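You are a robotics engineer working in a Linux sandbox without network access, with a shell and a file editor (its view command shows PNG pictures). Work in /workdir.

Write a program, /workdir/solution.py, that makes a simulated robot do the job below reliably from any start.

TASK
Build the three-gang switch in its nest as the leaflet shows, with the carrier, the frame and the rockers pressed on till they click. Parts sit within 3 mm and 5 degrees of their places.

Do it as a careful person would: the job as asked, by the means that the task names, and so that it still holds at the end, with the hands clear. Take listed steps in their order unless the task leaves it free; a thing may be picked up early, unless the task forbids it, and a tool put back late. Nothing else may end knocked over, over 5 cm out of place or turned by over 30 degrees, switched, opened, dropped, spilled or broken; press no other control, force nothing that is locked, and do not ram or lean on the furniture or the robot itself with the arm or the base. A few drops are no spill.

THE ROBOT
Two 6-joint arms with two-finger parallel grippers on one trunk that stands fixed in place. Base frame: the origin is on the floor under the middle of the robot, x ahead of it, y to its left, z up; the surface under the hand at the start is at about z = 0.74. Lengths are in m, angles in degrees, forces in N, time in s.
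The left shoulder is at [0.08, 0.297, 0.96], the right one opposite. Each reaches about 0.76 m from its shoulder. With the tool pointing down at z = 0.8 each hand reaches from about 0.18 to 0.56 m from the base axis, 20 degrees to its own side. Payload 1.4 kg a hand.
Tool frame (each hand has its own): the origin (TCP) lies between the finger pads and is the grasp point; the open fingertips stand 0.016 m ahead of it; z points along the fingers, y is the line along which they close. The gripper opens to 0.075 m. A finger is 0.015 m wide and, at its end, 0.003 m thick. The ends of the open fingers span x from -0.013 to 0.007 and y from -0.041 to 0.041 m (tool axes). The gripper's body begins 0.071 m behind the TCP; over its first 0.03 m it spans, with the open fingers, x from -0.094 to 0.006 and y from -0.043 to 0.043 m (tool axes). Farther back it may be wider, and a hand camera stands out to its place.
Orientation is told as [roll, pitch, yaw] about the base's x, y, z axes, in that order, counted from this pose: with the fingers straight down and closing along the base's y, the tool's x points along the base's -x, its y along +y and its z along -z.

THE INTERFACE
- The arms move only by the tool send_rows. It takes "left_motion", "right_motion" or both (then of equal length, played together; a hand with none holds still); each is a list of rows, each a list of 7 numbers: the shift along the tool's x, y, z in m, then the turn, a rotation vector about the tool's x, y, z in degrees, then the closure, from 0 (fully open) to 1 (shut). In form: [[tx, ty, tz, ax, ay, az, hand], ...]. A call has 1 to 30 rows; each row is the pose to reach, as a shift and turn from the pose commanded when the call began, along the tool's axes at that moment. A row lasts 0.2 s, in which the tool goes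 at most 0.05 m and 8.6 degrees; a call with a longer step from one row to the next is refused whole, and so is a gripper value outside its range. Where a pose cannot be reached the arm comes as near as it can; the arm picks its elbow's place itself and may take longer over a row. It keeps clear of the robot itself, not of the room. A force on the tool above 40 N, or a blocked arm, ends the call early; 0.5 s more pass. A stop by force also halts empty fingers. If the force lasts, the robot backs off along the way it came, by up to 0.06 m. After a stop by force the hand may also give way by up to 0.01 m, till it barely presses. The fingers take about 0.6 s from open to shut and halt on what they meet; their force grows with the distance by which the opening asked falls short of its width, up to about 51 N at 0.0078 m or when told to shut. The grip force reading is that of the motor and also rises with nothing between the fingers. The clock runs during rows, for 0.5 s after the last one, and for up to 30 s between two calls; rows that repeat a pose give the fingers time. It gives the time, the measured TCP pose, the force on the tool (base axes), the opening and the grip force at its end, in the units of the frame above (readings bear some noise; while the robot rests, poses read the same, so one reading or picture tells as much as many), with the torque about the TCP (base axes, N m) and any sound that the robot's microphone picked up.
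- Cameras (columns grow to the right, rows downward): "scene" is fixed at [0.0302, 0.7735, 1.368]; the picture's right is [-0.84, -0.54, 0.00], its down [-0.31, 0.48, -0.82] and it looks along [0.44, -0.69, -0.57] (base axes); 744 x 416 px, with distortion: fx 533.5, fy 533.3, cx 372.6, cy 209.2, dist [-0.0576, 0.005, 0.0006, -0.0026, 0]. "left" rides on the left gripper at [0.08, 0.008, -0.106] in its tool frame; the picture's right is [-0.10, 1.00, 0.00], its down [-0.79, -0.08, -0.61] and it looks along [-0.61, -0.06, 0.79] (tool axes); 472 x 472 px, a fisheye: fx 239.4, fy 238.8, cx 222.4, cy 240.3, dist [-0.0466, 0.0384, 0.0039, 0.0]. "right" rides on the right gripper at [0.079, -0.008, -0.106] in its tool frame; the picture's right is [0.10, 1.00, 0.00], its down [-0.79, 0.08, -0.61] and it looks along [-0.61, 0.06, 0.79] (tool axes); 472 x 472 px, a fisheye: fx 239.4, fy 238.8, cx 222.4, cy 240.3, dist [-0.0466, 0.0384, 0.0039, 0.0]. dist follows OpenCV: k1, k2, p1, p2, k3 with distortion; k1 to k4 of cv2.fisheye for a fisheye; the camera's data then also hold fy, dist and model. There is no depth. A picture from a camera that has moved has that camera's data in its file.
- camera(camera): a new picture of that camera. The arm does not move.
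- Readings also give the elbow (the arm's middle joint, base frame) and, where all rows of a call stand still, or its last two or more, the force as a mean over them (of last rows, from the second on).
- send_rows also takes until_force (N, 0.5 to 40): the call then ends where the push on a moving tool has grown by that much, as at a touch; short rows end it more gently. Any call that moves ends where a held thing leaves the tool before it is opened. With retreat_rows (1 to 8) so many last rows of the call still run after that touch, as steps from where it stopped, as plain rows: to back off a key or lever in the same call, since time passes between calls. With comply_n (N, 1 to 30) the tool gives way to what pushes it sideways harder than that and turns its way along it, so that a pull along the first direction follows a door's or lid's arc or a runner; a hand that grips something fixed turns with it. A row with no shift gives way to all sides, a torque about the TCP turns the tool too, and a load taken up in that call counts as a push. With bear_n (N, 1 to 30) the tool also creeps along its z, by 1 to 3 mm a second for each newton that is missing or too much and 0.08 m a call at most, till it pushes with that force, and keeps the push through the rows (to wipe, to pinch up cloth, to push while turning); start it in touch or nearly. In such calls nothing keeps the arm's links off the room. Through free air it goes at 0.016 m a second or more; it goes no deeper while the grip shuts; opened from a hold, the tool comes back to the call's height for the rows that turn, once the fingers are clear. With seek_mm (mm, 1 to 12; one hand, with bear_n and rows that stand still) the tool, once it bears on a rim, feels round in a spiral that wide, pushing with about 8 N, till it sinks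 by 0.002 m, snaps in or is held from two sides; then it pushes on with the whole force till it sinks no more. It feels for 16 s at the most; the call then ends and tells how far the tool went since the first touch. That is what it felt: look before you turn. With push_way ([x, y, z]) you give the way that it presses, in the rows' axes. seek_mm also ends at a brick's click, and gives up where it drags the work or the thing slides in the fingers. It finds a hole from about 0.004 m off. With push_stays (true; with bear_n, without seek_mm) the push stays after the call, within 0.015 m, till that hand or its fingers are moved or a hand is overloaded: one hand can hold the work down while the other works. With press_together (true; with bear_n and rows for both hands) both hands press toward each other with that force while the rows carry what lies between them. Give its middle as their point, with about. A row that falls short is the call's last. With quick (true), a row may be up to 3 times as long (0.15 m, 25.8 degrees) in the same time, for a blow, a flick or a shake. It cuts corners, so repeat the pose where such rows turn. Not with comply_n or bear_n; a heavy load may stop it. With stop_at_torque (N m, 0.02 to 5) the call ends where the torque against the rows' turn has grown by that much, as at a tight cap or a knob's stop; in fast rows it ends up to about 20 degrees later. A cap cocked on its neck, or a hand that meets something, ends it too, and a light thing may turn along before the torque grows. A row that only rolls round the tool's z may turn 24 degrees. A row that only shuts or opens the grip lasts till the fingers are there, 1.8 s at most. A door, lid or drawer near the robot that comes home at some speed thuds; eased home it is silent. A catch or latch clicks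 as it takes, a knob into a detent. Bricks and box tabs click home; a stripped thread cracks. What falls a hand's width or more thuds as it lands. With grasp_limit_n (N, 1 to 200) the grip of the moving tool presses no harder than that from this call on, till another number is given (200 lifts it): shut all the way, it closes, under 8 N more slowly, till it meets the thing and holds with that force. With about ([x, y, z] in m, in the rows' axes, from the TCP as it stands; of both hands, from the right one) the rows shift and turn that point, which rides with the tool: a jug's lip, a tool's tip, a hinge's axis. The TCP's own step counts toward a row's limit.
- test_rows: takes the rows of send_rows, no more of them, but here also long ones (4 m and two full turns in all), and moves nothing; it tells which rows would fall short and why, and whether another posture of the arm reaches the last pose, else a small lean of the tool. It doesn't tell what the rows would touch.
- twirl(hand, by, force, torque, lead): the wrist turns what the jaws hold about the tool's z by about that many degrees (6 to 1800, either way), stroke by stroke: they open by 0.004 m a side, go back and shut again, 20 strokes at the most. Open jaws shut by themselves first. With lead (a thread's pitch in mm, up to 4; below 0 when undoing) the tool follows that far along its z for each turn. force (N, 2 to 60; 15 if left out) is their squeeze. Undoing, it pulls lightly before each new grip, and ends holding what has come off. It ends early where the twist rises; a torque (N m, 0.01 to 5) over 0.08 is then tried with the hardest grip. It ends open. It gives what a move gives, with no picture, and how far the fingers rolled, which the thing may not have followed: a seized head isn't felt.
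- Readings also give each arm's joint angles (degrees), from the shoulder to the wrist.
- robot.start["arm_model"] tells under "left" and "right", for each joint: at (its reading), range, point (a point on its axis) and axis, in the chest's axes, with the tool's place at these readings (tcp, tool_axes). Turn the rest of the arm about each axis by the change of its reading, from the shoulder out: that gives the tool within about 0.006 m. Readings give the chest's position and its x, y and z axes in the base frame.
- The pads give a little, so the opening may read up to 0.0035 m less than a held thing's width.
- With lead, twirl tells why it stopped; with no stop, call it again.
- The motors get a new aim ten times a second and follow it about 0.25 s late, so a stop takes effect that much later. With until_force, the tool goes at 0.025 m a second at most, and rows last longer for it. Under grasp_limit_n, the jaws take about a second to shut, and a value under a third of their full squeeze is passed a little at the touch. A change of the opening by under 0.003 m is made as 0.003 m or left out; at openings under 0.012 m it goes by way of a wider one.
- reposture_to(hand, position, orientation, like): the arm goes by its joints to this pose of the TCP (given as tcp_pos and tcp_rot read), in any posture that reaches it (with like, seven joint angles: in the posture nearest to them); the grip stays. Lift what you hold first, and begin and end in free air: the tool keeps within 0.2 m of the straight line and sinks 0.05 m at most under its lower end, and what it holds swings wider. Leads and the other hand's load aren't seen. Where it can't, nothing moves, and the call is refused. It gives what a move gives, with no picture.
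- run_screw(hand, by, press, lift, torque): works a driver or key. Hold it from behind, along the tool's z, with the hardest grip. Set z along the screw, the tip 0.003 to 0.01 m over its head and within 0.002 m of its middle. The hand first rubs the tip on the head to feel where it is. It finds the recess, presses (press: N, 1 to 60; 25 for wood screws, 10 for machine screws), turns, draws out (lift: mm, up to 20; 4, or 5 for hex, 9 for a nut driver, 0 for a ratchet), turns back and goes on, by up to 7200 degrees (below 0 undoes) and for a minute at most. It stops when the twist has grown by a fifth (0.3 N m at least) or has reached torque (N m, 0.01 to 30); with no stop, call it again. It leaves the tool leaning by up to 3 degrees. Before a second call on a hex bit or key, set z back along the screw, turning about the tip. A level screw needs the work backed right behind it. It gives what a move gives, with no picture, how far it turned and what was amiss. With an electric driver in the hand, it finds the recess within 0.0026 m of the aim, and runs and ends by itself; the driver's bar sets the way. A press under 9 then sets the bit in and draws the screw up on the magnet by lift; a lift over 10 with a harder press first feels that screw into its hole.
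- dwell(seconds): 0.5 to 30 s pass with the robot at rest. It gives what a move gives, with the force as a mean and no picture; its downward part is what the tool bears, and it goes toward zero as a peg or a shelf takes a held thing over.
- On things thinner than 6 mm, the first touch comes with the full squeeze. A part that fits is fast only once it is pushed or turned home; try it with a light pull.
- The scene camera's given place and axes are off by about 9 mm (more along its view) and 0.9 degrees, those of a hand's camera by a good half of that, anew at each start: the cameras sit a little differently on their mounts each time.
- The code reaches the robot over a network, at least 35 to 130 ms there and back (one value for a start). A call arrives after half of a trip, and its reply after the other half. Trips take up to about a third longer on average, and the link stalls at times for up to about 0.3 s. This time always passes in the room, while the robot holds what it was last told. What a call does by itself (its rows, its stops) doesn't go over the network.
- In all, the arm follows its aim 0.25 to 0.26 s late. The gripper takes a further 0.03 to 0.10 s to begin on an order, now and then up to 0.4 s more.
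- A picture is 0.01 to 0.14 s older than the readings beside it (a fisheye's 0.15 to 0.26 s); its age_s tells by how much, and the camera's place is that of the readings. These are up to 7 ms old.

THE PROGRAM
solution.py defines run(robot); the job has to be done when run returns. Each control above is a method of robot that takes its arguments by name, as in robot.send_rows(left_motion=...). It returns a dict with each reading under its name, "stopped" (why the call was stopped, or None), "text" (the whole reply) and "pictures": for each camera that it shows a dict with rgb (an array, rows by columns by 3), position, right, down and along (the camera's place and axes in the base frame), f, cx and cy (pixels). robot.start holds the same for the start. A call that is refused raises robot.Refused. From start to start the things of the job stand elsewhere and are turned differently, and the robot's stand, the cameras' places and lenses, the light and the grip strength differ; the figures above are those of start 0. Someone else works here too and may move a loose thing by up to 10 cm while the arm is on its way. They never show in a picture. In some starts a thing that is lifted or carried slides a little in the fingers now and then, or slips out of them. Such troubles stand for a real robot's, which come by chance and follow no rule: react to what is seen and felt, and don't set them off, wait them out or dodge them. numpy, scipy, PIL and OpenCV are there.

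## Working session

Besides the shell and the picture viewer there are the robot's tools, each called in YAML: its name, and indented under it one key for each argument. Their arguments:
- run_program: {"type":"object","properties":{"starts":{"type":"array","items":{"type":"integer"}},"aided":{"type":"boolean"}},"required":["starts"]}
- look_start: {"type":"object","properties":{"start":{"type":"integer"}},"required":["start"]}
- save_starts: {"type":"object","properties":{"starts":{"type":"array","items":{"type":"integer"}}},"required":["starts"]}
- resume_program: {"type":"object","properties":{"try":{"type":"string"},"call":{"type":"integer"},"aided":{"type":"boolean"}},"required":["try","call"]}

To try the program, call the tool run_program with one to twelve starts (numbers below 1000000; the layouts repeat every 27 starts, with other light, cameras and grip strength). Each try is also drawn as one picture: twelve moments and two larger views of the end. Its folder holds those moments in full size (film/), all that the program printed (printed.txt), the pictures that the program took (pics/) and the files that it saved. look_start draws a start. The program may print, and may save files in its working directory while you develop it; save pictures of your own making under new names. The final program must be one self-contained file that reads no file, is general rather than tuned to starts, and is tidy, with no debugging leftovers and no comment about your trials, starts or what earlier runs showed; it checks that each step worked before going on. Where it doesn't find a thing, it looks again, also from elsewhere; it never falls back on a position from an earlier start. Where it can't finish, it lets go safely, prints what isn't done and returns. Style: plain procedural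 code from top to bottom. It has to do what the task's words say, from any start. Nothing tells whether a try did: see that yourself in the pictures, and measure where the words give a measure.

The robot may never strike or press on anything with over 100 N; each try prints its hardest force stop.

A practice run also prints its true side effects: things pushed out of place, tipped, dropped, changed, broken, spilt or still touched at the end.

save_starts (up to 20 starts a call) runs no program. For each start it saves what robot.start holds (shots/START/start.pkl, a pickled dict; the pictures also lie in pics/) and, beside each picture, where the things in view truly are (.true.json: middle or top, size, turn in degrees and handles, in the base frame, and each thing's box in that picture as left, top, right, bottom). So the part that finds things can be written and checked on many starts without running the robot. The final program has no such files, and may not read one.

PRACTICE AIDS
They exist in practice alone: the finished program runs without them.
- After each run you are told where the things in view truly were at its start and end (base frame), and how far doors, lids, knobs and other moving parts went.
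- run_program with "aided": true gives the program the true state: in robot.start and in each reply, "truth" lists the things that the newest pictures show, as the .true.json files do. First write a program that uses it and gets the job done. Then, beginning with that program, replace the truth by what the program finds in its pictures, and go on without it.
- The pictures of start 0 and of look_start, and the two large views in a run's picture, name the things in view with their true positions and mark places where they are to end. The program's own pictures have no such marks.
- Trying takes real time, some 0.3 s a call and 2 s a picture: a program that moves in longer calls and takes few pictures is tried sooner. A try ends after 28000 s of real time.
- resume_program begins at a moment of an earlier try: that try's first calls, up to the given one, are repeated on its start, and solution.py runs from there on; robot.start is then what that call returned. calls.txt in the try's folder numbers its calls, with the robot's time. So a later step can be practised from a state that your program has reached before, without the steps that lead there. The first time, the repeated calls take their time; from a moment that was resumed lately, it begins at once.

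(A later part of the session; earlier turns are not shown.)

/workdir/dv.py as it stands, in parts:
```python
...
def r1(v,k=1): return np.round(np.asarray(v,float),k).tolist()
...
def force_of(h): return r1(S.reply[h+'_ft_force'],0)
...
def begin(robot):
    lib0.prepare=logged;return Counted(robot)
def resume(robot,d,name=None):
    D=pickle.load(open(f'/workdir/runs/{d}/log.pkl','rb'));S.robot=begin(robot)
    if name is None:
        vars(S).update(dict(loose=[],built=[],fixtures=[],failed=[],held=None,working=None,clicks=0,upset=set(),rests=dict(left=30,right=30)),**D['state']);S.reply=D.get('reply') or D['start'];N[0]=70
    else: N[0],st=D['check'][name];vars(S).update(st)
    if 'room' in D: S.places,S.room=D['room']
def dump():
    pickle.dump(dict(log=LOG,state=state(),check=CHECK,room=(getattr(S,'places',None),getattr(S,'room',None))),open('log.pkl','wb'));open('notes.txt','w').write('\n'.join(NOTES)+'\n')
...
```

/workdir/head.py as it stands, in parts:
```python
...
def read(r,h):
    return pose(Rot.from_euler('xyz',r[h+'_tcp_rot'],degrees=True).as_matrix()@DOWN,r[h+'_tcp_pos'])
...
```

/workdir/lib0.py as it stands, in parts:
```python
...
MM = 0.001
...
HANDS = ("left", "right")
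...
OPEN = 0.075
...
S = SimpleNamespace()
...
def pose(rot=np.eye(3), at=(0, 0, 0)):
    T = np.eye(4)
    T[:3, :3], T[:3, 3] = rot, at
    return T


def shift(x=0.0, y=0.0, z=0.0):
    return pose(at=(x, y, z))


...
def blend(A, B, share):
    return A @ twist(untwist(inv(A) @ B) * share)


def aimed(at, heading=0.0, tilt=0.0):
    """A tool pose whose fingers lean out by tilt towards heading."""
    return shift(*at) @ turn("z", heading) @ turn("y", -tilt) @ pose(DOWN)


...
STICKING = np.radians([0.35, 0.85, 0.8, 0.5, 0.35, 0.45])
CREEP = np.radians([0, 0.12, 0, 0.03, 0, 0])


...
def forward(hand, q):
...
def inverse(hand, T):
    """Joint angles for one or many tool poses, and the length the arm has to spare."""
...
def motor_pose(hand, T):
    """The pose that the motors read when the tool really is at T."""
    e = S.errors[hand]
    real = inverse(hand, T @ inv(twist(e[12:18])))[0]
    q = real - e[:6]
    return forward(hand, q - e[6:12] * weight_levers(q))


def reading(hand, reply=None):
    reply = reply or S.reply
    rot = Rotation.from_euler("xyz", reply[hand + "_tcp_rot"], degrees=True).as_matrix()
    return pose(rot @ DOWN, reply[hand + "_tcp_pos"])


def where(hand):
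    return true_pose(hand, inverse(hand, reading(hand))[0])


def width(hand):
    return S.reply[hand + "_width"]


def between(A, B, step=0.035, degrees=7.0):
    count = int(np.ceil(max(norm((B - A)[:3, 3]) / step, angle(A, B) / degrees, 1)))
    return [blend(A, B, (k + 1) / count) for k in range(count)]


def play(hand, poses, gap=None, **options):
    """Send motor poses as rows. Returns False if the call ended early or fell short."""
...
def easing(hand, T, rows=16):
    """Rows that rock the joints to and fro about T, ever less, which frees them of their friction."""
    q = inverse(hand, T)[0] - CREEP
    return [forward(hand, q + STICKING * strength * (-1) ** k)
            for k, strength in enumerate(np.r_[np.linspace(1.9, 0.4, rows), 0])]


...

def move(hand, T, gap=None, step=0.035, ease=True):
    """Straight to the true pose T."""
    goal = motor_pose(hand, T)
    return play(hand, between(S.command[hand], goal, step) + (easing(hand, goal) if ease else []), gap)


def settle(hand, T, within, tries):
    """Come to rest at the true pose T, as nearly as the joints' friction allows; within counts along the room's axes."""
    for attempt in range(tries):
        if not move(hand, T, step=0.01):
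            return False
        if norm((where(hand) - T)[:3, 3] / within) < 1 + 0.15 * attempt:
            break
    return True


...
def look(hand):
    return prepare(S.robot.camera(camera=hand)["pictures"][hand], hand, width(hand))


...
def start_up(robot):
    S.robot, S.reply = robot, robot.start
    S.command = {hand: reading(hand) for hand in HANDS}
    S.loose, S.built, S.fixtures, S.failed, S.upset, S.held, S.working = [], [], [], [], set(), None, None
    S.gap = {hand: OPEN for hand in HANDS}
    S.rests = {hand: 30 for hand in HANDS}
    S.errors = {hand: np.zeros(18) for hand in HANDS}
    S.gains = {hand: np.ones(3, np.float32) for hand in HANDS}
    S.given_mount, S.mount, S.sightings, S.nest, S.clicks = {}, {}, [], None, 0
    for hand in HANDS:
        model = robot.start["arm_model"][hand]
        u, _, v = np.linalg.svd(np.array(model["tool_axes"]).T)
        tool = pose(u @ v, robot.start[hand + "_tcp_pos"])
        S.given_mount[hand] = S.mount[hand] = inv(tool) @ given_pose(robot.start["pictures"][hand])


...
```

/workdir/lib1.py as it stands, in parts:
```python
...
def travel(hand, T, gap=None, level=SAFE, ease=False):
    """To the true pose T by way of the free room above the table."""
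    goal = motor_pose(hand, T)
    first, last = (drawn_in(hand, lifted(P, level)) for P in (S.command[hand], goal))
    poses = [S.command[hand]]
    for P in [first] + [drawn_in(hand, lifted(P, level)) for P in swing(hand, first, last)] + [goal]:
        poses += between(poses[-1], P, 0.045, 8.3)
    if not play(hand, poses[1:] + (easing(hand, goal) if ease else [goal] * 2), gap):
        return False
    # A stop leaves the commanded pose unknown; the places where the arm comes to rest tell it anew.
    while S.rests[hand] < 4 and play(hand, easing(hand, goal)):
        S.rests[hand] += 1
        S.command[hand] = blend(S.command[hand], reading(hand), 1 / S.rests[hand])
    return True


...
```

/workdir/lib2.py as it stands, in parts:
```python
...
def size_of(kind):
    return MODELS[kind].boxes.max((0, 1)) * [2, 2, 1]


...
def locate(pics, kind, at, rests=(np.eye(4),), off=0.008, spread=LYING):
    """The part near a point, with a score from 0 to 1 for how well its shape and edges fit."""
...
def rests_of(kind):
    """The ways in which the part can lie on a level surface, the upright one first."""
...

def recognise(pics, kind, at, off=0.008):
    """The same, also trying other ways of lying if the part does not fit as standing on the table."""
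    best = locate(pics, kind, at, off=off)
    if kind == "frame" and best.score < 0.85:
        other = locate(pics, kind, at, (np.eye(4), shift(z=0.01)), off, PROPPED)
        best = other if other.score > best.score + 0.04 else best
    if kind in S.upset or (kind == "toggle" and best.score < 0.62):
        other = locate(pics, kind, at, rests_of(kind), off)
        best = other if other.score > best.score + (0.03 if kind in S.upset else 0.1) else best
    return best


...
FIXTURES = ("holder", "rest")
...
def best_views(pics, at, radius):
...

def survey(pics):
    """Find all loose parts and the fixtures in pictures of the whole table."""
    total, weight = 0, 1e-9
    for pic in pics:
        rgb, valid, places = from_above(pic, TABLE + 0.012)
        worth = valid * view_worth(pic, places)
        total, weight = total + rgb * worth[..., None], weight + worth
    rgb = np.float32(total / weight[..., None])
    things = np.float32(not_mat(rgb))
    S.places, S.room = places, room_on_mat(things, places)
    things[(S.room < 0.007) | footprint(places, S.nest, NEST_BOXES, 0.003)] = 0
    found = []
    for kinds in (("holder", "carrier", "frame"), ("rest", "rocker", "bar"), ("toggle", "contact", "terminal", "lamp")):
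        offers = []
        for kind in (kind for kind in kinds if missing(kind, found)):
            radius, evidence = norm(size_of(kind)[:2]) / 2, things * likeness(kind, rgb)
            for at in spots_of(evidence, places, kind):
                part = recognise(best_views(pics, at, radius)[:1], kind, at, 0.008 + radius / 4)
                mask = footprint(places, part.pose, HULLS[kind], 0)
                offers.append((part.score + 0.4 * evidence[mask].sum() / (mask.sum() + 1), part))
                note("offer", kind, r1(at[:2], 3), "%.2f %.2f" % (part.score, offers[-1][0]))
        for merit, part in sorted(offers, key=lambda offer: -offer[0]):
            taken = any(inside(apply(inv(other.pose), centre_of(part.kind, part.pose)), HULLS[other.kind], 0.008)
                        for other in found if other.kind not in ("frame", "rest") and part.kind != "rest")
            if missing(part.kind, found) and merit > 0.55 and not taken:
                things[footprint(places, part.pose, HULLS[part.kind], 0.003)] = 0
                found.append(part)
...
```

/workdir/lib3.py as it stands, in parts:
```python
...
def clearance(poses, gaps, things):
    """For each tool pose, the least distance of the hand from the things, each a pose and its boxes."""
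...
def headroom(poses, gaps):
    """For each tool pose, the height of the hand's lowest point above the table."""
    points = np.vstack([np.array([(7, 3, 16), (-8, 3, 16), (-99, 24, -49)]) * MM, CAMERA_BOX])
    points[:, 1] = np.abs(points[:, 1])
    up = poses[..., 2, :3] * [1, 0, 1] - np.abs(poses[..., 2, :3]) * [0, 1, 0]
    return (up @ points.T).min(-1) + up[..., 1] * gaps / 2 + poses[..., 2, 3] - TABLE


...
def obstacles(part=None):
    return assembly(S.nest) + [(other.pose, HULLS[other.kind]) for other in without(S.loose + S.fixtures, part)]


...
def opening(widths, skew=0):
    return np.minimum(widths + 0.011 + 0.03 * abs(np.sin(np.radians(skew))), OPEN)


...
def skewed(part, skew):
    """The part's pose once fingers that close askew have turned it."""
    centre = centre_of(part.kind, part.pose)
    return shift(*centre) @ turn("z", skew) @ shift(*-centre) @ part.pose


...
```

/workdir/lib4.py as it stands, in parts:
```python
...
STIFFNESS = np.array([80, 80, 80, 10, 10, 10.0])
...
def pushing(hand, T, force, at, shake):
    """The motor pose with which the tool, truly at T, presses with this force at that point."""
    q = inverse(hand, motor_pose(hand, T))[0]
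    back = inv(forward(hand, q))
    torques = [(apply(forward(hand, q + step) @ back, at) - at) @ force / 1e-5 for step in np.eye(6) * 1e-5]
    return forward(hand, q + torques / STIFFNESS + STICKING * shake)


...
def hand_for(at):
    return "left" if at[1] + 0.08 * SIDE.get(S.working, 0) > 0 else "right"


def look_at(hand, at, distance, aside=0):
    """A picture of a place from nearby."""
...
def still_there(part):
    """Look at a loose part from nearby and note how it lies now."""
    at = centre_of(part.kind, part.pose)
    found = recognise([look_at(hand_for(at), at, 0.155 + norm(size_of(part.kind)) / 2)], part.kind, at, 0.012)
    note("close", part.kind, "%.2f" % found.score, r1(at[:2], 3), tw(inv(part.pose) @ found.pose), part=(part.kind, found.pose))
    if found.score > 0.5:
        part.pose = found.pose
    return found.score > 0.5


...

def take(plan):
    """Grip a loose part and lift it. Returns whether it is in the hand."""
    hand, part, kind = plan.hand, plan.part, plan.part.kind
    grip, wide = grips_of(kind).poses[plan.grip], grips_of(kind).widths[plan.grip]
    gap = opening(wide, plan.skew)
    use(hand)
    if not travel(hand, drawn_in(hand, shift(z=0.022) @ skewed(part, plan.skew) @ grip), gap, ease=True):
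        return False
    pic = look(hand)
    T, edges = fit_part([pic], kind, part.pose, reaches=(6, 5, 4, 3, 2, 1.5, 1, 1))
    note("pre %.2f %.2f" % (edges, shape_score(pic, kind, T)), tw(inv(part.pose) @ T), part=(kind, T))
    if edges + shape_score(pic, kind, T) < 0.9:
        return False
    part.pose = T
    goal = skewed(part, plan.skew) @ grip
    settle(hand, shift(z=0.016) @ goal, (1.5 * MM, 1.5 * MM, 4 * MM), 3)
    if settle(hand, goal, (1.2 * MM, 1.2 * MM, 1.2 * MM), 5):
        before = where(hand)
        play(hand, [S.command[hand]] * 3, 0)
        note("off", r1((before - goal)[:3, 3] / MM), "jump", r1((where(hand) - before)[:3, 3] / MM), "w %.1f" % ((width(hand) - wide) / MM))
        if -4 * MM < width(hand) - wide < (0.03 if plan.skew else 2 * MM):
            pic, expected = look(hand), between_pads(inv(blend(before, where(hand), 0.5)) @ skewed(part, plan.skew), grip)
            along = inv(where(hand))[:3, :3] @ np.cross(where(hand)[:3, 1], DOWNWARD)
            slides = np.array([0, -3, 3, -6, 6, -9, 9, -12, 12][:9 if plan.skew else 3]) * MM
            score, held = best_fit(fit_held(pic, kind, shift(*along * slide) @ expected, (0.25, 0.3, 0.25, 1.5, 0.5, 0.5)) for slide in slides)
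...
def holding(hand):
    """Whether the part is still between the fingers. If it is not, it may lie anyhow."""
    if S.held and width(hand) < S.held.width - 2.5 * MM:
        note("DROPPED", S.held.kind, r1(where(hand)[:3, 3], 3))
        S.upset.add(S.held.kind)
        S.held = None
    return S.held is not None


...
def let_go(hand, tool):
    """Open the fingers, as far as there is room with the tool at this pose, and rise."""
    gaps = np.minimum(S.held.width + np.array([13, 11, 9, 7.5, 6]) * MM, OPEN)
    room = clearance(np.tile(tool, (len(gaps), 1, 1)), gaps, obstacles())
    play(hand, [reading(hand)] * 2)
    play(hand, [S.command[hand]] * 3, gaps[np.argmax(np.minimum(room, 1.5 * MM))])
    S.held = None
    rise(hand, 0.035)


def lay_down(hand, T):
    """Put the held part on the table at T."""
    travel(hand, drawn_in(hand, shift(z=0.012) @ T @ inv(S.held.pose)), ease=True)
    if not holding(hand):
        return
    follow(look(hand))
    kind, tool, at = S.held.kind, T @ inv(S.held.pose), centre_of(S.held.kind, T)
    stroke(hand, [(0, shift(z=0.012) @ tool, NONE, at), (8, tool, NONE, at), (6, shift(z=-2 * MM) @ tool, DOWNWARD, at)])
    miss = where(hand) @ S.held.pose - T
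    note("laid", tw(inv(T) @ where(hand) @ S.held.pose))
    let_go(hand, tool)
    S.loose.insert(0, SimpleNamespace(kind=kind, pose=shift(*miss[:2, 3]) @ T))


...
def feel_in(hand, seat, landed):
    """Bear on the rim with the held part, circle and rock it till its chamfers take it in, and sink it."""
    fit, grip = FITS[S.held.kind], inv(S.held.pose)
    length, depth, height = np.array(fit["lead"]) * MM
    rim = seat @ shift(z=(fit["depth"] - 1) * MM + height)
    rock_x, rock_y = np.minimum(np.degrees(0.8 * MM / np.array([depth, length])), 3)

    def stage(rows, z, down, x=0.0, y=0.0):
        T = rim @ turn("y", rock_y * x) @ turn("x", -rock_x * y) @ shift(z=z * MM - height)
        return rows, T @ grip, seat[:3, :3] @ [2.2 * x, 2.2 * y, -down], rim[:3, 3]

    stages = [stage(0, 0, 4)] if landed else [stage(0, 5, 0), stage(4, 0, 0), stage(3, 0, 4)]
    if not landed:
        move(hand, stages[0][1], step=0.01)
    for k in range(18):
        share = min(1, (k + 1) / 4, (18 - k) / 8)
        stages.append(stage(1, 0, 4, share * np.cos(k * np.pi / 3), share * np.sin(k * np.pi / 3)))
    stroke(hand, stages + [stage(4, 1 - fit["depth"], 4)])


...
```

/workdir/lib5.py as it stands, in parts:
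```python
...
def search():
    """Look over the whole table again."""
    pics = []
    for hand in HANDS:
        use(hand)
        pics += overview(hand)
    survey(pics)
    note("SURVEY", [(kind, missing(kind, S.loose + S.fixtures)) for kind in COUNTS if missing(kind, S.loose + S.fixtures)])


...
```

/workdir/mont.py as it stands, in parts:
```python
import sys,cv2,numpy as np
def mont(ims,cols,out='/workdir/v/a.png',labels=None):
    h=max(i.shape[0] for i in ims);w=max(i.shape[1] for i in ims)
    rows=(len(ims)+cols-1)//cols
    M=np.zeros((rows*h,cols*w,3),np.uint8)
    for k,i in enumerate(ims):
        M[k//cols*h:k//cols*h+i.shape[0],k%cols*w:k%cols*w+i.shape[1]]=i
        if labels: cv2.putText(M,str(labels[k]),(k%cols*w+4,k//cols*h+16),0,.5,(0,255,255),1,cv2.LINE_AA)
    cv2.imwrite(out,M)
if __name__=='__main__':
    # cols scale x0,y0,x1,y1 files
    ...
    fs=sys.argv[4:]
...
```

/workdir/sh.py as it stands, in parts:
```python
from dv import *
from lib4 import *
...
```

run_program:
  starts: [81,82]
  aided: true

```text
start 81: the program crashed; ended at 200 s after 100 calls; force stops 0; side effects: gang bar is still touched; picture: runs/027_start81/film.png
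truly, at the start (base frame, m): common bar middle [0.653, 0.076, 0.749], turned 15.0 degrees; neon lamp block middle [0.644, 0.028, 0.749], turned 40.0 degrees; screw terminal middle [0.6, 0.144, 0.749], turned -125.0 degrees; seesaw contact middle [0.326, 0.359, 0.749], turned -108.0 degrees; plunger toggle middle [0.542, -0.225, 0.753], turned -173.0 degrees; screw terminal middle [0.53, 0.501, 0.749], turned -2.0 degrees; seesaw contact middle [0.453, 0.32, 0.749], turned 1.0 degrees; plunger toggle middle [0.378, -0.369, 0.753], turned 17.0 degrees; screw terminal middle [0.635, 0.348, 0.749], turned -46.0 degrees; seesaw contact middle [0.545, 0.161, 0.749], turned 6.0 degrees; plunger toggle middle [0.685, -0.1, 0.753], turned 121.0 degrees; toggle carrier middle [0.367, 0.029, 0.749], turned -115.0 degrees; gold frame middle [0.41, -0.134, 0.744], turned 74.0 degrees; white rocker middle [0.677, -0.05, 0.746], turned -100.0 degrees; white rocker middle [0.612, -0.038, 0.746], turned -159.0 degrees; white rocker middle [0.36, -0.086, 0.746], turned 22.0 degrees
truly, at the end (base frame, m): common bar middle [0.537, 0.027, 0.782], turned -89.0 degrees; neon lamp block middle [0.644, 0.028, 0.749], turned 40.0 degrees; screw terminal middle [0.6, 0.144, 0.749], turned -125.0 degrees; seesaw contact middle [0.326, 0.359, 0.749], turned -108.0 degrees; plunger toggle middle [0.542, -0.225, 0.753], turned -173.0 degrees; seesaw contact middle [0.453, 0.32, 0.749], turned 1.0 degrees; plunger toggle middle [0.378, -0.369, 0.753], turned 17.0 degrees; screw terminal middle [0.635, 0.348, 0.749], turned -46.0 degrees; seesaw contact middle [0.545, 0.161, 0.749], turned 6.0 degrees; plunger toggle middle [0.685, -0.1, 0.753], turned 121.0 degrees; toggle carrier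 middle [0.367, 0.029, 0.749], turned -115.0 degrees; gold frame middle [0.41, -0.134, 0.744], turned 74.0 degrees; white rocker middle [0.677, -0.05, 0.746], turned -100.0 degrees; white rocker middle [0.612, -0.038, 0.746], turned -159.0 degrees; white rocker middle [0.36, -0.086, 0.746], turned 22.0 degrees; switch housing middle [0.518, 0.03, 0.757], turned -90.0 degrees
Traceback (most recent call last):
  File "solution.py", line 6, in run
    lib5.run(dv.begin(robot))
    ~~~~~~~~^^^^^^^^^^^^^^^^^
  File "/workdir/lib5.py", line 88, in run
    build()
    ~~~~~^^
  File "/workdir/lib5.py", line 75, in build
    if not build_in(kind, number):
           ~~~~~~~~^^^^^^^^^^^^^^
  File "/workdir/lib5.py", line 53, in build_in
    seat = put_on(hand, plan.seat)
  File "/workdir/lib4.py", line 225, in put_on
    aim, miss = seat_seen(hand, seat)
                ~~~~~~~~~^^^^^^^^^^^^
  File "/workdir/lib4.py", line 192, in seat_seen
    follow(pic)
    ~~~~~~^^^^^
  File "/workdir/lib4.py", line 139, in follow
    note("held %.2f %.2f" % (score, other), tw(inv(shift(*TIP)) @ held @ inv(S.held.pose) @ shift(*TIP)), "SLID" * (other > score + 0.06))
                                                                                                          ~~~~~~~^~~~~~~~~~~~~~~~~~~~~~~~
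TypeError: can't multiply sequence by non-int of type 'numpy.bool'

start 82: the program ran to its end; ended at 619 s after 354 calls; force stops 0; side effects: none; picture: runs/027_start82/film.png
truly, at the start (base frame, m): common bar middle [0.467, 0.367, 0.749], turned 105.0 degrees; neon lamp block middle [0.567, 0.134, 0.749], turned -114.0 degrees; screw terminal middle [0.495, -0.117, 0.749], turned 171.0 degrees; seesaw contact middle [0.635, 0.442, 0.749], turned 152.0 degrees; plunger toggle middle [0.362, -0.048, 0.753], turned 148.0 degrees; screw terminal middle [0.656, 0.192, 0.749], turned 142.0 degrees; seesaw contact middle [0.309, 0.12, 0.749], turned 17.0 degrees; plunger toggle middle [0.32, -0.101, 0.753], turned 64.0 degrees; screw terminal middle [0.528, 0.143, 0.749], turned 180.0 degrees; seesaw contact middle [0.419, -0.019, 0.749], turned -109.0 degrees; plunger toggle middle [0.531, -0.085, 0.753], turned -92.0 degrees; toggle carrier middle [0.282, 0.246, 0.749], turned 59.0 degrees; gold frame middle [0.325, -0.363, 0.744], turned 37.0 degrees; white rocker middle [0.285, 0.01, 0.746], turned 129.0 degrees; white rocker middle [0.447, 0.13, 0.746], turned 39.0 degrees; white rocker middle [0.512, -0.186, 0.746], turned -90.0 degrees
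truly, at the end (base frame, m): common bar middle [0.462, 0.367, 0.744], turned 107.0 degrees; neon lamp block middle [0.567, 0.134, 0.749], turned -114.0 degrees; screw terminal middle [0.495, -0.117, 0.749], turned 171.0 degrees; seesaw contact middle [0.635, 0.442, 0.749], turned 152.0 degrees; plunger toggle middle [0.362, -0.048, 0.753], turned 148.0 degrees; screw terminal middle [0.656, 0.192, 0.749], turned 142.0 degrees; seesaw contact middle [0.309, 0.12, 0.749], turned 17.0 degrees; plunger toggle middle [0.32, -0.101, 0.753], turned 64.0 degrees; screw terminal middle [0.528, 0.143, 0.749], turned 180.0 degrees; seesaw contact middle [0.419, -0.019, 0.749], turned -109.0 degrees; plunger toggle middle [0.531, -0.085, 0.753], turned -92.0 degrees; toggle carrier middle [0.282, 0.246, 0.749], turned 59.0 degrees; gold frame middle [0.325, -0.363, 0.744], turned 37.0 degrees; white rocker middle [0.285, 0.01, 0.746], turned 129.0 degrees; white rocker middle [0.447, 0.13, 0.746], turned 39.0 degrees; white rocker middle [0.512, -0.186, 0.746], turned -90.0 degrees
Not built in: bar 1, contact 1, contact 2, contact 3, terminal 1, terminal 2, terminal 3, lamp 1, carrier 1, toggle 1, toggle 2, toggle 3, frame 1, rocker 1, rocker 2, rocker 3
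```

```bash
cd /workdir && sed -i 's/"SLID" \* (other > score + 0.06)/"SLID" * bool(other > score + 0.06)/' lib4.py && ls runs | tail -3 && grep -v "offer\|nest" runs/027_start81/notes.txt | cut -c1-200 | head -30; echo;  grep -v "offer\|nest" runs/027_start82/notes.txt | cut -c1-200 | head -60
```

```text
026_start77
027_start81
027_start82
11/2 mount 0.86 [3.2 3.9 -5.2|-0.1 0.4 0.3]
51/20 mount 0.87 [4.3 0.6 7.5|0.3 0.2 0.7]
== ready call 82 t 129
84/36 close bar 0.74 [0.649, 0.077] [-1.3 -1.8 0.0|0.2 0.1 -0.1]
84/36 PLAN bar 0 5.6 l sk0 way 0 tilt 33 tip [-27.3, 0.0, 13.5] 
87/37 pre 0.81 0.73 [-5.6 2.6 -0.5|-0.4 0.4 0.2]
95/37 off [-1.2, 1.0, -1.4] jump [1.3, -0.5, 0.3] w -0.9
96/38 shut 0.46 [-1.7 -0.4 1.1|0.0 -0.0 0.1]
== held bar0 call 97 t 190

11/2 mount 0.78 [1.3 0.7 -1.4|0.3 0.1 -0.1]
51/20 mount 0.86 [-0.8 0.7 -5.3|0.3 -0.2 0.3]
== ready call 82 t 132
84/36 close bar 0.71 [0.466, 0.366] [-2.9 -0.6 -0.0|0.0 0.0 -0.6]
84/36 PLAN bar 0 3.5 l sk0 way 180 tilt 24 tip [-2.7, 0.0, 12.0] 
87/37 pre 0.83 0.77 [1.0 -0.0 -0.2|0.3 -0.2 -0.2]
92/37 off [-1.0, -0.8, 0.2] jump [6.3, 1.7, 4.5] w -9.0
96/38 close bar 0.43 [0.467, 0.364] [-0.5 11.1 0.1|-0.4 0.2 2.6]
96/38 PLAN bar 0 NONE
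125/52 SURVEY []
128/53 close bar 0.43 [0.452, 0.369] [-8.9 -0.9 -0.2|0.0 0.1 -1.1]
128/53 PLAN bar 0 NONE
157/67 SURVEY []
160/68 close bar 0.41 [0.452, 0.369] [-8.3 -1.3 -0.3|-0.1 0.0 -1.3]
160/68 PLAN bar 0 NONE
189/82 SURVEY []
192/83 close bar 0.41 [0.452, 0.369] [-9.0 -0.8 -0.4|-0.0 -0.0 -1.6]
192/83 PLAN bar 0 NONE
221/97 SURVEY []
224/98 close bar 0.41 [0.452, 0.37] [-9.6 -1.1 -0.4|0.0 -0.2 0.2]
224/98 PLAN bar 0 NONE
253/112 SURVEY []
256/113 close bar 0.42 [0.452, 0.369] [-9.1 -1.8 -0.3|0.0 -0.0 -0.7]
256/113 PLAN bar 0 NONE
285/127 SURVEY []
288/128 close bar 0.43 [0.452, 0.368] [-8.3 -1.1 -0.2|-0.0 0.1 -1.9]
288/128 PLAN bar 0 NONE
317/142 SURVEY []
320/143 close bar 0.42 [0.452, 0.369] [-8.8 -1.1 -0.3|0.1 -0.0 -0.7]
320/143 PLAN bar 0 NONE
349/157 SURVEY []
352/158 close bar 0.43 [0.452, 0.369] [-9.9 -1.8 -0.2|0.0 0.0 -0.5]
352/158 PLAN bar 0 NONE
```

```bash
cd /workdir && ls runs/027_start82 && sed -n 84,97p runs/027_start82/calls.txt | cut -c1-400; python sh.py 027_start82 "[36,37,38]" "(100,350,100,350)" 3 1 1500
```

```text
calls.txt
film
film.png
log.pkl
notes.txt
pics
printed.txt
solution.py
84 142.7 s camera
85 150.0 s send_rows
86 152.2 s send_rows
87 152.2 s camera
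88 156.9 s send_rows
89 161.4 s send_rows
90 166.4 s send_rows
91 171.2 s send_rows
92 172.6 s send_rows
93 173.5 s send_rows
94 175.3 s send_rows
95 179.8 s send_rows
96 179.9 s camera
97 183.6 s send_rows
```

View /workdir/v/a.png

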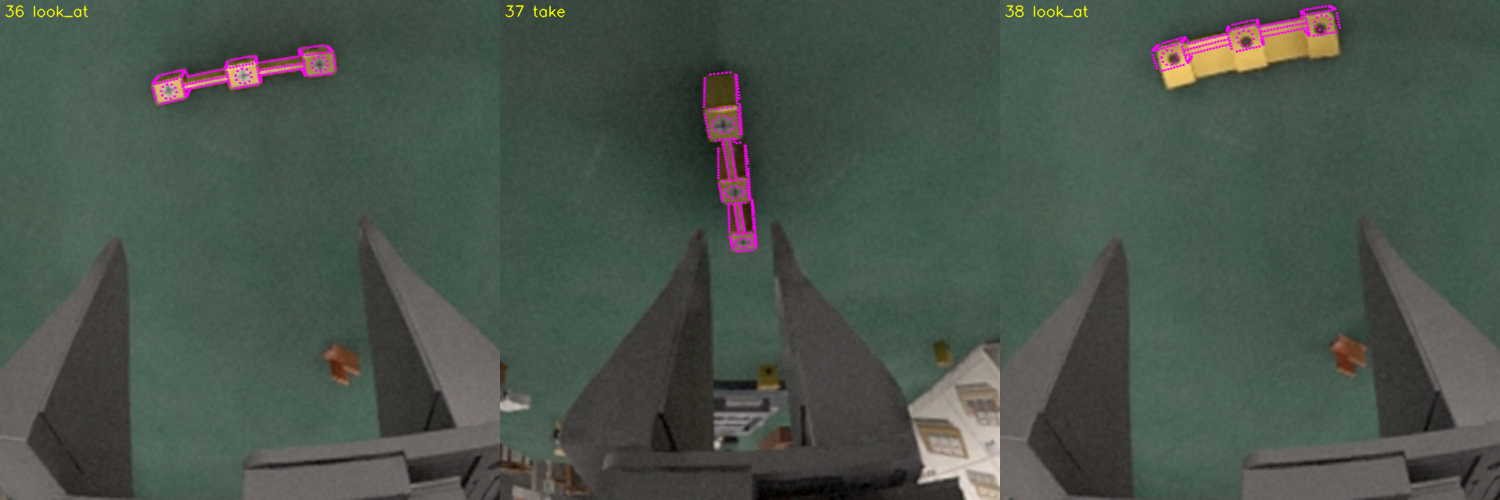

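```bash
cd /workdir && cat > solution.py <<'E'
import sys;sys.path.insert(0,'/workdir')
from dv import *
from lib5 import *
def run(robot):
  try:
    resume(robot,'027_start82','ready');S.reply=robot.start;h='left';S.gap[h]=0.02;S.command[h]=reading(h)
    T0=where(h)
    def st(t): print(t,r1((where(h)-T0)[:3,3]/MM),'w %.1f'%(width(h)/MM),force_of(h),S.reply[h+'_joint angles'])
    st('start');look(h)
    play(h,[S.command[h]]*3);st('still')
    play(h,[S.command[h]]*6);st('still')
    for g in (16,12,8,0):
        play(h,[S.command[h]]*3,g*MM);st(g);look(h)
  finally: dump()
E
```

```text
(no output)
```

resume_program:
  try: "027_start82"
  call: 91

```text
start 82: the program ran to its end; ended at 180 s after 11 calls; force stops 0; side effects: none; picture: runs/028_start82/film.png
truly, at the start (base frame, m): common bar middle [0.467, 0.367, 0.749], turned 105.0 degrees; neon lamp block middle [0.567, 0.134, 0.749], turned -114.0 degrees; screw terminal middle [0.495, -0.117, 0.749], turned 171.0 degrees; seesaw contact middle [0.635, 0.442, 0.749], turned 152.0 degrees; plunger toggle middle [0.362, -0.048, 0.753], turned 148.0 degrees; screw terminal middle [0.656, 0.192, 0.749], turned 142.0 degrees; seesaw contact middle [0.309, 0.12, 0.749], turned 17.0 degrees; plunger toggle middle [0.32, -0.101, 0.753], turned 64.0 degrees; screw terminal middle [0.528, 0.143, 0.749], turned 180.0 degrees; seesaw contact middle [0.419, -0.019, 0.749], turned -109.0 degrees; plunger toggle middle [0.531, -0.085, 0.753], turned -92.0 degrees; toggle carrier middle [0.282, 0.246, 0.749], turned 59.0 degrees; gold frame middle [0.325, -0.363, 0.744], turned 37.0 degrees; white rocker middle [0.285, 0.01, 0.746], turned 129.0 degrees; white rocker middle [0.447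, 0.13, 0.746], turned 39.0 degrees; white rocker middle [0.512, -0.186, 0.746], turned -90.0 degrees
truly, at the end (base frame, m): common bar middle [0.465, 0.368, 0.744], turned 106.0 degrees; neon lamp block middle [0.567, 0.134, 0.749], turned -114.0 degrees; screw terminal middle [0.495, -0.117, 0.749], turned 171.0 degrees; seesaw contact middle [0.635, 0.442, 0.749], turned 152.0 degrees; plunger toggle middle [0.362, -0.048, 0.753], turned 148.0 degrees; screw terminal middle [0.656, 0.192, 0.749], turned 142.0 degrees; seesaw contact middle [0.309, 0.12, 0.749], turned 17.0 degrees; plunger toggle middle [0.32, -0.101, 0.753], turned 64.0 degrees; screw terminal middle [0.528, 0.143, 0.749], turned 180.0 degrees; seesaw contact middle [0.419, -0.019, 0.749], turned -109.0 degrees; plunger toggle middle [0.531, -0.085, 0.753], turned -92.0 degrees; toggle carrier middle [0.282, 0.246, 0.749], turned 59.0 degrees; gold frame middle [0.325, -0.363, 0.744], turned 37.0 degrees; white rocker middle [0.285, 0.01, 0.746], turned 129.0 degrees; white rocker middle [0.447, 0.13, 0.746], turned 39.0 degrees; white rocker middle [0.512, -0.186, 0.746], turned -90.0 degrees
start [0.0, 0.0, 0.0] w 20.5 [-1.0, 0.0, 1.0] [-12.9, 43.6, 0.0, 94.5, 41.7, 67.7, -88.8]
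still [0.1, 0.0, 0.1] w 20.5 [-2.0, -1.0, -0.0] [-12.9, 43.6, 0.0, 94.5, 41.7, 67.7, -88.8]
still [0.1, 0.0, 0.1] w 20.5 [-1.0, -0.0, -0.0] [-12.9, 43.6, 0.0, 94.5, 41.7, 67.7, -88.8]
16 [1.1, 0.8, 1.6] w 16.8 [-1.0, 1.0, 1.0] [-13.0, 43.5, 0.0, 94.4, 41.7, 67.6, -88.8]
12 [1.2, 0.6, 1.6] w 11.9 [-0.0, -1.0, 0.0] [-12.9, 43.5, 0.0, 94.4, 41.7, 67.6, -88.8]
8 [1.2, 0.9, 1.6] w 7.6 [-1.0, -1.0, 0.0] [-13.0, 43.5, 0.0, 94.4, 41.7, 67.6, -88.8]
0 [1.2, 0.7, 1.6] w 0.0 [-0.0, -0.0, -1.0] [-12.9, 43.5, 0.0, 94.4, 41.7, 67.6, -88.8]
```

```bash
cd /workdir && python sh.py 028_start82 "[0,1,2,3]" "(170,280,120,250)" 4 0 1600
```

```text
(no output)
```

View /workdir/v/a.png

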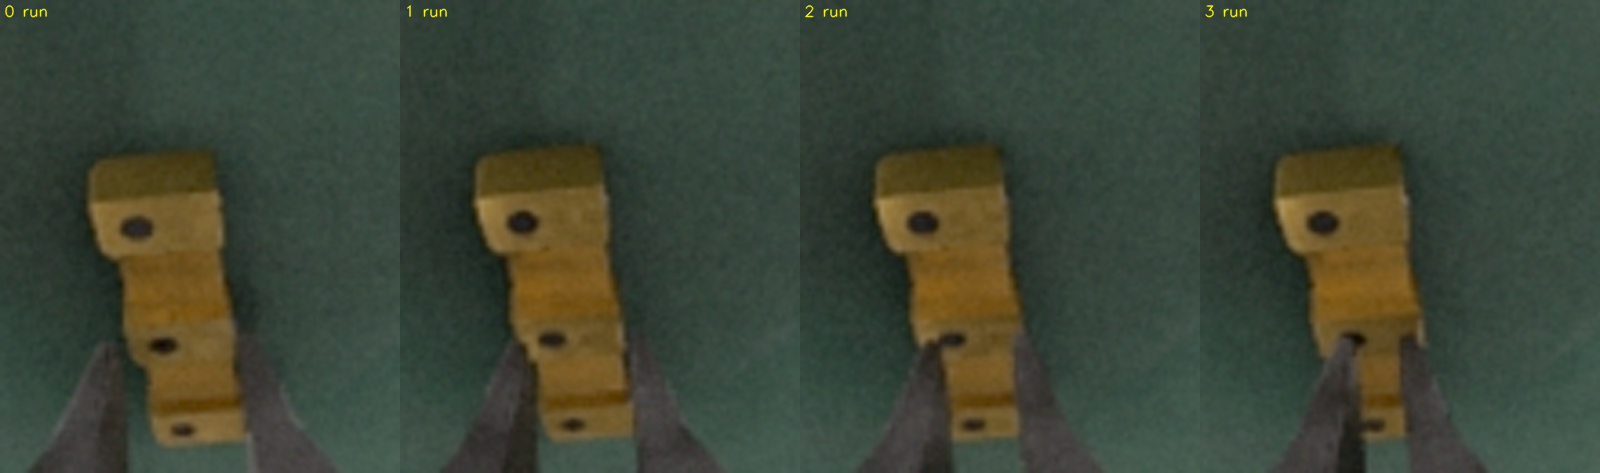

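```bash
cd /workdir && cat > solution.py <<'E'
import sys;sys.path.insert(0,'/workdir')
from dv import *
from lib5 import *
def run(robot):
  try:
    resume(robot,'027_start82','ready');h='left';rng=np.random.default_rng(0);out=[]
    P=[aimed((0.35,0.3,0.83),0,5),aimed((0.52,0.05,0.83),0,20),aimed((0.70,0.3,0.83),0,40)]
    pats=dict(same=np.array([1,1,1,1,1,1]),anti=np.array([1,1,-1,1,-1,1]),anti2=np.array([1,1,-1,-1,-1,1]))
    for T in P:
        travel(h,T,ease=True);M=motor_pose(h,T);q=inverse(h,M)[0]-CREEP
        for name in('same','anti'):
            line=[]
            for A in(1.1,1.5,1.9):
                r=[]
                for sg in(1,-1):
                    play(h,[forward(h,q+STICKING*pats[name]*A*sg*k) for k in(1,-1,1,-1,1,0)]);r.append(reading(h))
                dq=np.degrees(inverse(h,r[0])[0]-inverse(h,r[1])[0])/2
                line.append('%s %s'%(r1(dq,2),r1((r[0]-r[1])[:3,3]/2/MM)))
            print(name,'\n   '.join(line))
        for name,pat in pats.items():
            E=[]
            for k in range(6):
                play(h,[shift(*rng.normal(0,.004,2),.02)@M]*2)
                play(h,between(S.command[h],M,.01)+[forward(h,q+STICKING*pat*a*(-1)**k) for k,a in enumerate(np.r_[np.linspace(1.9,.4,16),0])])
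                E.append((reading(h)-M)[:3,3]/MM)
            print(name,'mean',r1(np.mean(E,0)),'sd',r1(np.std(E,0)))
  finally: dump()
E
```

```text
(no output)
```

resume_program:
  try: "027_start82"
  call: 82

```text
start 82: the program ran to its end; ended at 533 s after 149 calls; force stops 0; side effects: none; picture: runs/029_start82/film.png
truly, at the start (base frame, m): common bar middle [0.467, 0.367, 0.749], turned 105.0 degrees; neon lamp block middle [0.567, 0.134, 0.749], turned -114.0 degrees; screw terminal middle [0.495, -0.117, 0.749], turned 171.0 degrees; seesaw contact middle [0.635, 0.442, 0.749], turned 152.0 degrees; plunger toggle middle [0.362, -0.048, 0.753], turned 148.0 degrees; screw terminal middle [0.656, 0.192, 0.749], turned 142.0 degrees; seesaw contact middle [0.309, 0.12, 0.749], turned 17.0 degrees; plunger toggle middle [0.32, -0.101, 0.753], turned 64.0 degrees; screw terminal middle [0.528, 0.143, 0.749], turned 180.0 degrees; seesaw contact middle [0.419, -0.019, 0.749], turned -109.0 degrees; plunger toggle middle [0.531, -0.085, 0.753], turned -92.0 degrees; toggle carrier middle [0.282, 0.246, 0.749], turned 59.0 degrees; gold frame middle [0.325, -0.363, 0.744], turned 37.0 degrees; white rocker middle [0.285, 0.01, 0.746], turned 129.0 degrees; white rocker middle [0.447, 0.13, 0.746], turned 39.0 degrees; white rocker middle [0.512, -0.186, 0.746], turned -90.0 degrees
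truly, at the end (base frame, m): common bar middle [0.467, 0.367, 0.749], turned 105.0 degrees; neon lamp block middle [0.567, 0.134, 0.749], turned -114.0 degrees; screw terminal middle [0.495, -0.117, 0.749], turned 171.0 degrees; seesaw contact middle [0.635, 0.442, 0.749], turned 152.0 degrees; plunger toggle middle [0.362, -0.048, 0.753], turned 148.0 degrees; screw terminal middle [0.656, 0.192, 0.749], turned 142.0 degrees; seesaw contact middle [0.309, 0.12, 0.749], turned 17.0 degrees; plunger toggle middle [0.32, -0.101, 0.753], turned 64.0 degrees; screw terminal middle [0.528, 0.143, 0.749], turned 180.0 degrees; seesaw contact middle [0.419, -0.019, 0.749], turned -109.0 degrees; plunger toggle middle [0.531, -0.085, 0.753], turned -92.0 degrees; toggle carrier middle [0.282, 0.246, 0.749], turned 59.0 degrees; gold frame middle [0.325, -0.363, 0.744], turned 37.0 degrees; white rocker middle [0.285, 0.01, 0.746], turned 129.0 degrees; white rocker middle [0.447, 0.13, 0.746], turned 39.0 degrees; white rocker middle [0.512, -0.186, 0.746], turned -90.0 degrees
same [0.06, 0.05, 0.28, 0.02, -0.04, 0.06] [-2.0, -0.5, -1.1]
   [-0.14, 0.04, 0.47, 0.04, 0.05, 0.01] [-3.4, 0.9, -1.7]
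   [-0.03, 0.46, 0.2, 0.19, 0.02, 0.22] [-3.2, 0.0, -2.7]
anti [-0.02, 0.08, -0.27, 0.24, -0.15, 0.03] [0.6, -0.3, 0.6]
   [-0.01, 0.21, -0.33, 0.18, -0.13, 0.19] [0.9, -0.5, 0.1]
   [-0.07, 0.35, -0.39, 0.14, -0.1, 0.03] [1.2, 0.1, -0.3]
same mean [-0.0, 0.1, 0.5] sd [0.7, 0.6, 0.7]
anti mean [-0.9, -0.1, -0.2] sd [0.6, 0.5, 0.2]
anti2 mean [-0.8, -0.1, -0.2] sd [0.3, 0.3, 0.4]
same [-0.1, -0.06, -0.01, 0.18, -0.02, 0.11] [-0.1, 0.9, 0.5]
   [-0.0, -0.41, 0.49, -0.03, -0.01, 0.05] [-1.1, 0.6, 1.2]
   [0.05, 0.21, 0.76, -0.25, 0.17, 0.21] [-2.6, 1.4, -5.5]
anti [0.02, 0.04, -0.02, -0.02, -0.11, 0.01] [-0.2, -0.5, -0.2]
   [0.02, 0.01, -0.07, 0.02, -0.19, 0.01] [-0.1, -0.8, 0.2]
   [0.17, 0.52, -0.81, 0.57, -0.02, 0.35] [-0.5, -1.8, -1.0]
same mean [-1.8, -0.8, -0.5] sd [0.7, 0.5, 1.5]
anti mean [-1.5, 0.1, -0.7] sd [0.6, 0.4, 1.2]
anti2 mean [-1.7, 0.5, -1.7] sd [0.9, 0.8, 1.7]
same [-0.01, 0.15, -0.52, 0.17, -0.01, 0.11] [1.0, -0.0, 1.4]
   [0.1, 0.13, -0.17, 0.25, 0.13, 0.16] [-0.5, -0.9, -0.8]
   [0.01, -0.03, 1.23, -0.59, 0.12, 0.2] [-2.4, 0.1, -6.4]
anti [0.08, 0.27, -0.03, -0.03, -0.03, 0.02] [-0.3, -0.9, -2.6]
   [0.05, 0.16, -0.34, 0.19, -0.09, 0.08] [0.3, -0.8, 0.1]
   [0.03, 0.89, -1.1, 0.41, -0.08, 0.02] [0.6, -0.6, -3.4]
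  -1 REPLY left hand out of reach, approached as far as the arm can: row 1 (row 1: the arm is stretched; short by 0.005 m and 0.0 degrees)
same mean [-5.8, -2.3, -14.3] sd [2.1, 1.1, 4.2]
anti mean [-6.5, -2.7, -13.7] sd [1.3, 0.6, 3.7]
anti2 mean [-5.6, -3.5, -9.6] sd [0.6, 0.6, 2.3]
```

```bash
cd /workdir && python - <<'E'
def sub(f,a,b,n=1):
    s=open(f).read();assert a in s,(f,a);open(f,'w').write(s.replace(a,b))
sub('lib0.py','''CREEP = np.radians([0, 0.12, 0, 0.03, 0, 0])
''','''ROCKING = STICKING * [1, 1, -1, 1, -1, 1]
''')
sub('lib0.py','''    q = inverse(hand, T)[0] - CREEP
    return [forward(hand, q + STICKING * strength * (-1) ** k)
            for k, strength in enumerate(np.r_[np.linspace(1.9, 0.4, rows), 0])]
''','''    q = inverse(hand, T)[0] - S.droop[hand]
    return [forward(hand, q + ROCKING * strength * (-1) ** k)
            for k, strength in enumerate(np.r_[np.linspace(1.9, 0.4, rows), 0])]


def come_to_rest(hand, poses, gap=None):
    """Go through motor poses, ease the joints at the last, and learn how far from it they end."""
    if not play(hand, poses + easing(hand, poses[-1]), gap):
        return False
    miss = inverse(hand, reading(hand))[0] - inverse(hand, poses[-1])[0]
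    S.droop[hand] += 0.3 * np.clip(miss, -STICKING / 2, STICKING / 2) * (S.rests[hand] >= 4)
    return True
''')
sub('lib0.py','''def move(hand, T, gap=None, step=0.035, ease=True):
    """Straight to the true pose T."""
    goal = motor_pose(hand, T)
    return play(hand, between(S.command[hand], goal, step) + (easing(hand, goal) if ease else []), gap)
''','''def move(hand, T):
    """Slowly and straight to the true pose T."""
    return come_to_rest(hand, between(S.command[hand], motor_pose(hand, T), 0.008))
''')
sub('lib0.py','move(hand, T, step=0.01)','move(hand, T)')
sub('lib4.py','move(hand, stages[0][1], step=0.01)','move(hand, stages[0][1])')
sub('lib0.py','''    S.loose, S.built, S.fixtures, S.failed, S.upset, S.held, S.working = [], [], [], [], set(), None, None
''','''    S.loose, S.built, S.fixtures, S.failed, S.held, S.working = [], [], [], [], None, None
    S.droop = {hand: np.zeros(6) for hand in HANDS}
''')
sub('lib1.py','''    if not play(hand, poses[1:] + (easing(hand, goal) if ease else [goal] * 2), gap):
        return False
''','''    if not (come_to_rest(hand, poses[1:], gap) if ease else play(hand, poses[1:] + [goal] * 2, gap)):
        return False
''')
sub('lib1.py','''        S.command[hand] = blend(S.command[hand], reading(hand), 1 / S.rests[hand])
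''','''        asked = forward(hand, inverse(hand, reading(hand))[0] - S.droop[hand])
        S.command[hand] = blend(S.command[hand], asked, 1 / S.rests[hand])
''')
sub('lib4.py','return forward(hand, q + torques / STIFFNESS + STICKING * shake)','return forward(hand, q - S.droop[hand] + torques / STIFFNESS + STICKING * shake)')
# per-part upright flag
sub('lib2.py','''def recognise(pics, kind, at, off=0.008):
    """The same, also trying other ways of lying if the part does not fit as standing on the table."""
''','''def recognise(pics, kind, at, off, upright):
    """The same, also trying other ways of lying unless the part is known to stand upright."""
''')
sub('lib2.py','''    if kind in S.upset or (kind == "toggle" and best.score < 0.62):
        other = locate(pics, kind, at, rests_of(kind), off)
        best = other if other.score > best.score + (0.03 if kind in S.upset else 0.1) else best
    return best
''','''    if not upright:
        other = locate(pics, kind, at, rests_of(kind), off)
        best = other if other.score > best.score + 0.02 else best
    best.upright = upright
    return best
''')
sub('lib2.py','''                part = recognise(best_views(pics, at, radius)[:1], kind, at, 0.008 + radius / 4)
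''','''                upright = kind in FIXTURES or not S.fixtures or any(
                    old.kind == kind and old.upright and norm((old.pose[:3, 3] - at)[:2]) < 0.008 + radius / 2 for old in S.loose)
                part = recognise(best_views(pics, at, radius)[:1], kind, at, 0.008 + radius / 4, upright)
''')
sub('lib2.py','upright = kind in FIXTURES or not S.fixtures or any(','upright = kind in FIXTURES or untouched or any(')
sub('lib2.py','def survey(pics):','def survey(pics, untouched=False):')
sub('lib5.py','''        survey(pics)
        S.loose.sort''','''        survey(pics, untouched=True)
        S.loose.sort''')
sub('lib4.py','''    found = recognise([look_at(hand_for(at), at, 0.155 + norm(size_of(part.kind)) / 2)], part.kind, at, 0.012)
''','''    pic = look_at(hand_for(at), at, 0.155 + norm(size_of(part.kind)) / 2)
    found = recognise([pic], part.kind, at, 0.012, part.upright)
    if found.score < 0.6 and part.upright:
        found = recognise([pic], part.kind, at, 0.02, False)
''')
sub('lib4.py','''        part.pose = found.pose
    return''','''        part.pose, part.upright = found.pose, found.upright
    return''')
sub('lib4.py','''        S.upset.add(S.held.kind)
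''','')
sub('lib4.py','"""Whether the part is still between the fingers. If it is not, it may lie anyhow."""','"""Whether the part is still between the fingers."""')
sub('lib4.py','pose=shift(*miss[:2, 3]) @ T))','pose=shift(*miss[:2, 3]) @ T, upright=False))')
sub('lib4.py','''def take(plan):''','''def roomy_gap(tool, gaps, things):
    """The first of the openings that leaves the hand room at this pose, else the one that leaves most."""
    gaps = np.minimum(gaps, OPEN)
    tools = np.tile(tool, (len(gaps), 1, 1))
    return gaps[np.argmax(np.minimum(np.minimum(clearance(tools, gaps, things), headroom(tools, gaps)), 2.5 * MM))]


def take(plan):''')
sub('lib4.py','''    gap = opening(wide, plan.skew)
''','''    gap = roomy_gap(skewed(part, plan.skew) @ grip, opening(wide, plan.skew) + np.arange(12, -1, -3) * MM, obstacles(part))
''')
sub('lib4.py','''    gaps = np.minimum(S.held.width + np.array([13, 11, 9, 7.5, 6]) * MM, OPEN)
    room = clearance(np.tile(tool, (len(gaps), 1, 1)), gaps, obstacles())
    play(hand, [reading(hand)] * 2)
    play(hand, [S.command[hand]] * 3, gaps[np.argmax(np.minimum(room, 1.5 * MM))])
''','''    play(hand, [reading(hand)] * 2)
    play(hand, [S.command[hand]] * 3, roomy_gap(tool, S.held.width + np.array([20, 16, 13, 11, 9, 7.5, 6]) * MM, obstacles()))
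''')
sub('lib4.py','''    part.pose = T
    goal = skewed(part, plan.skew) @ grip
    settle(hand, shift(z=0.016) @ goal, (1.5 * MM, 1.5 * MM, 4 * MM), 3)
''','''    part.pose, part.upright = T, False
    goal = skewed(part, plan.skew) @ grip
    settle(hand, shift(z=0.018) @ goal, (1.5 * MM, 1.5 * MM, 4 * MM), 3)
''')
sub('dv.py','failed=[],','failed=[],droop=dict(left=np.zeros(6),right=np.zeros(6)),')
E
cat > solution.py <<'E'
import sys;sys.path.insert(0,'/workdir')
import dv,lib5
def run(robot):
  try:
    dv.QUIET[0]=True
    lib5.run(dv.begin(robot))
  finally: dv.dump()
E
cp solution.py full_dev.py; python -c "import solution"; grep -n "CREEP\|upset" lib?.py
```

```text
(no output)
```

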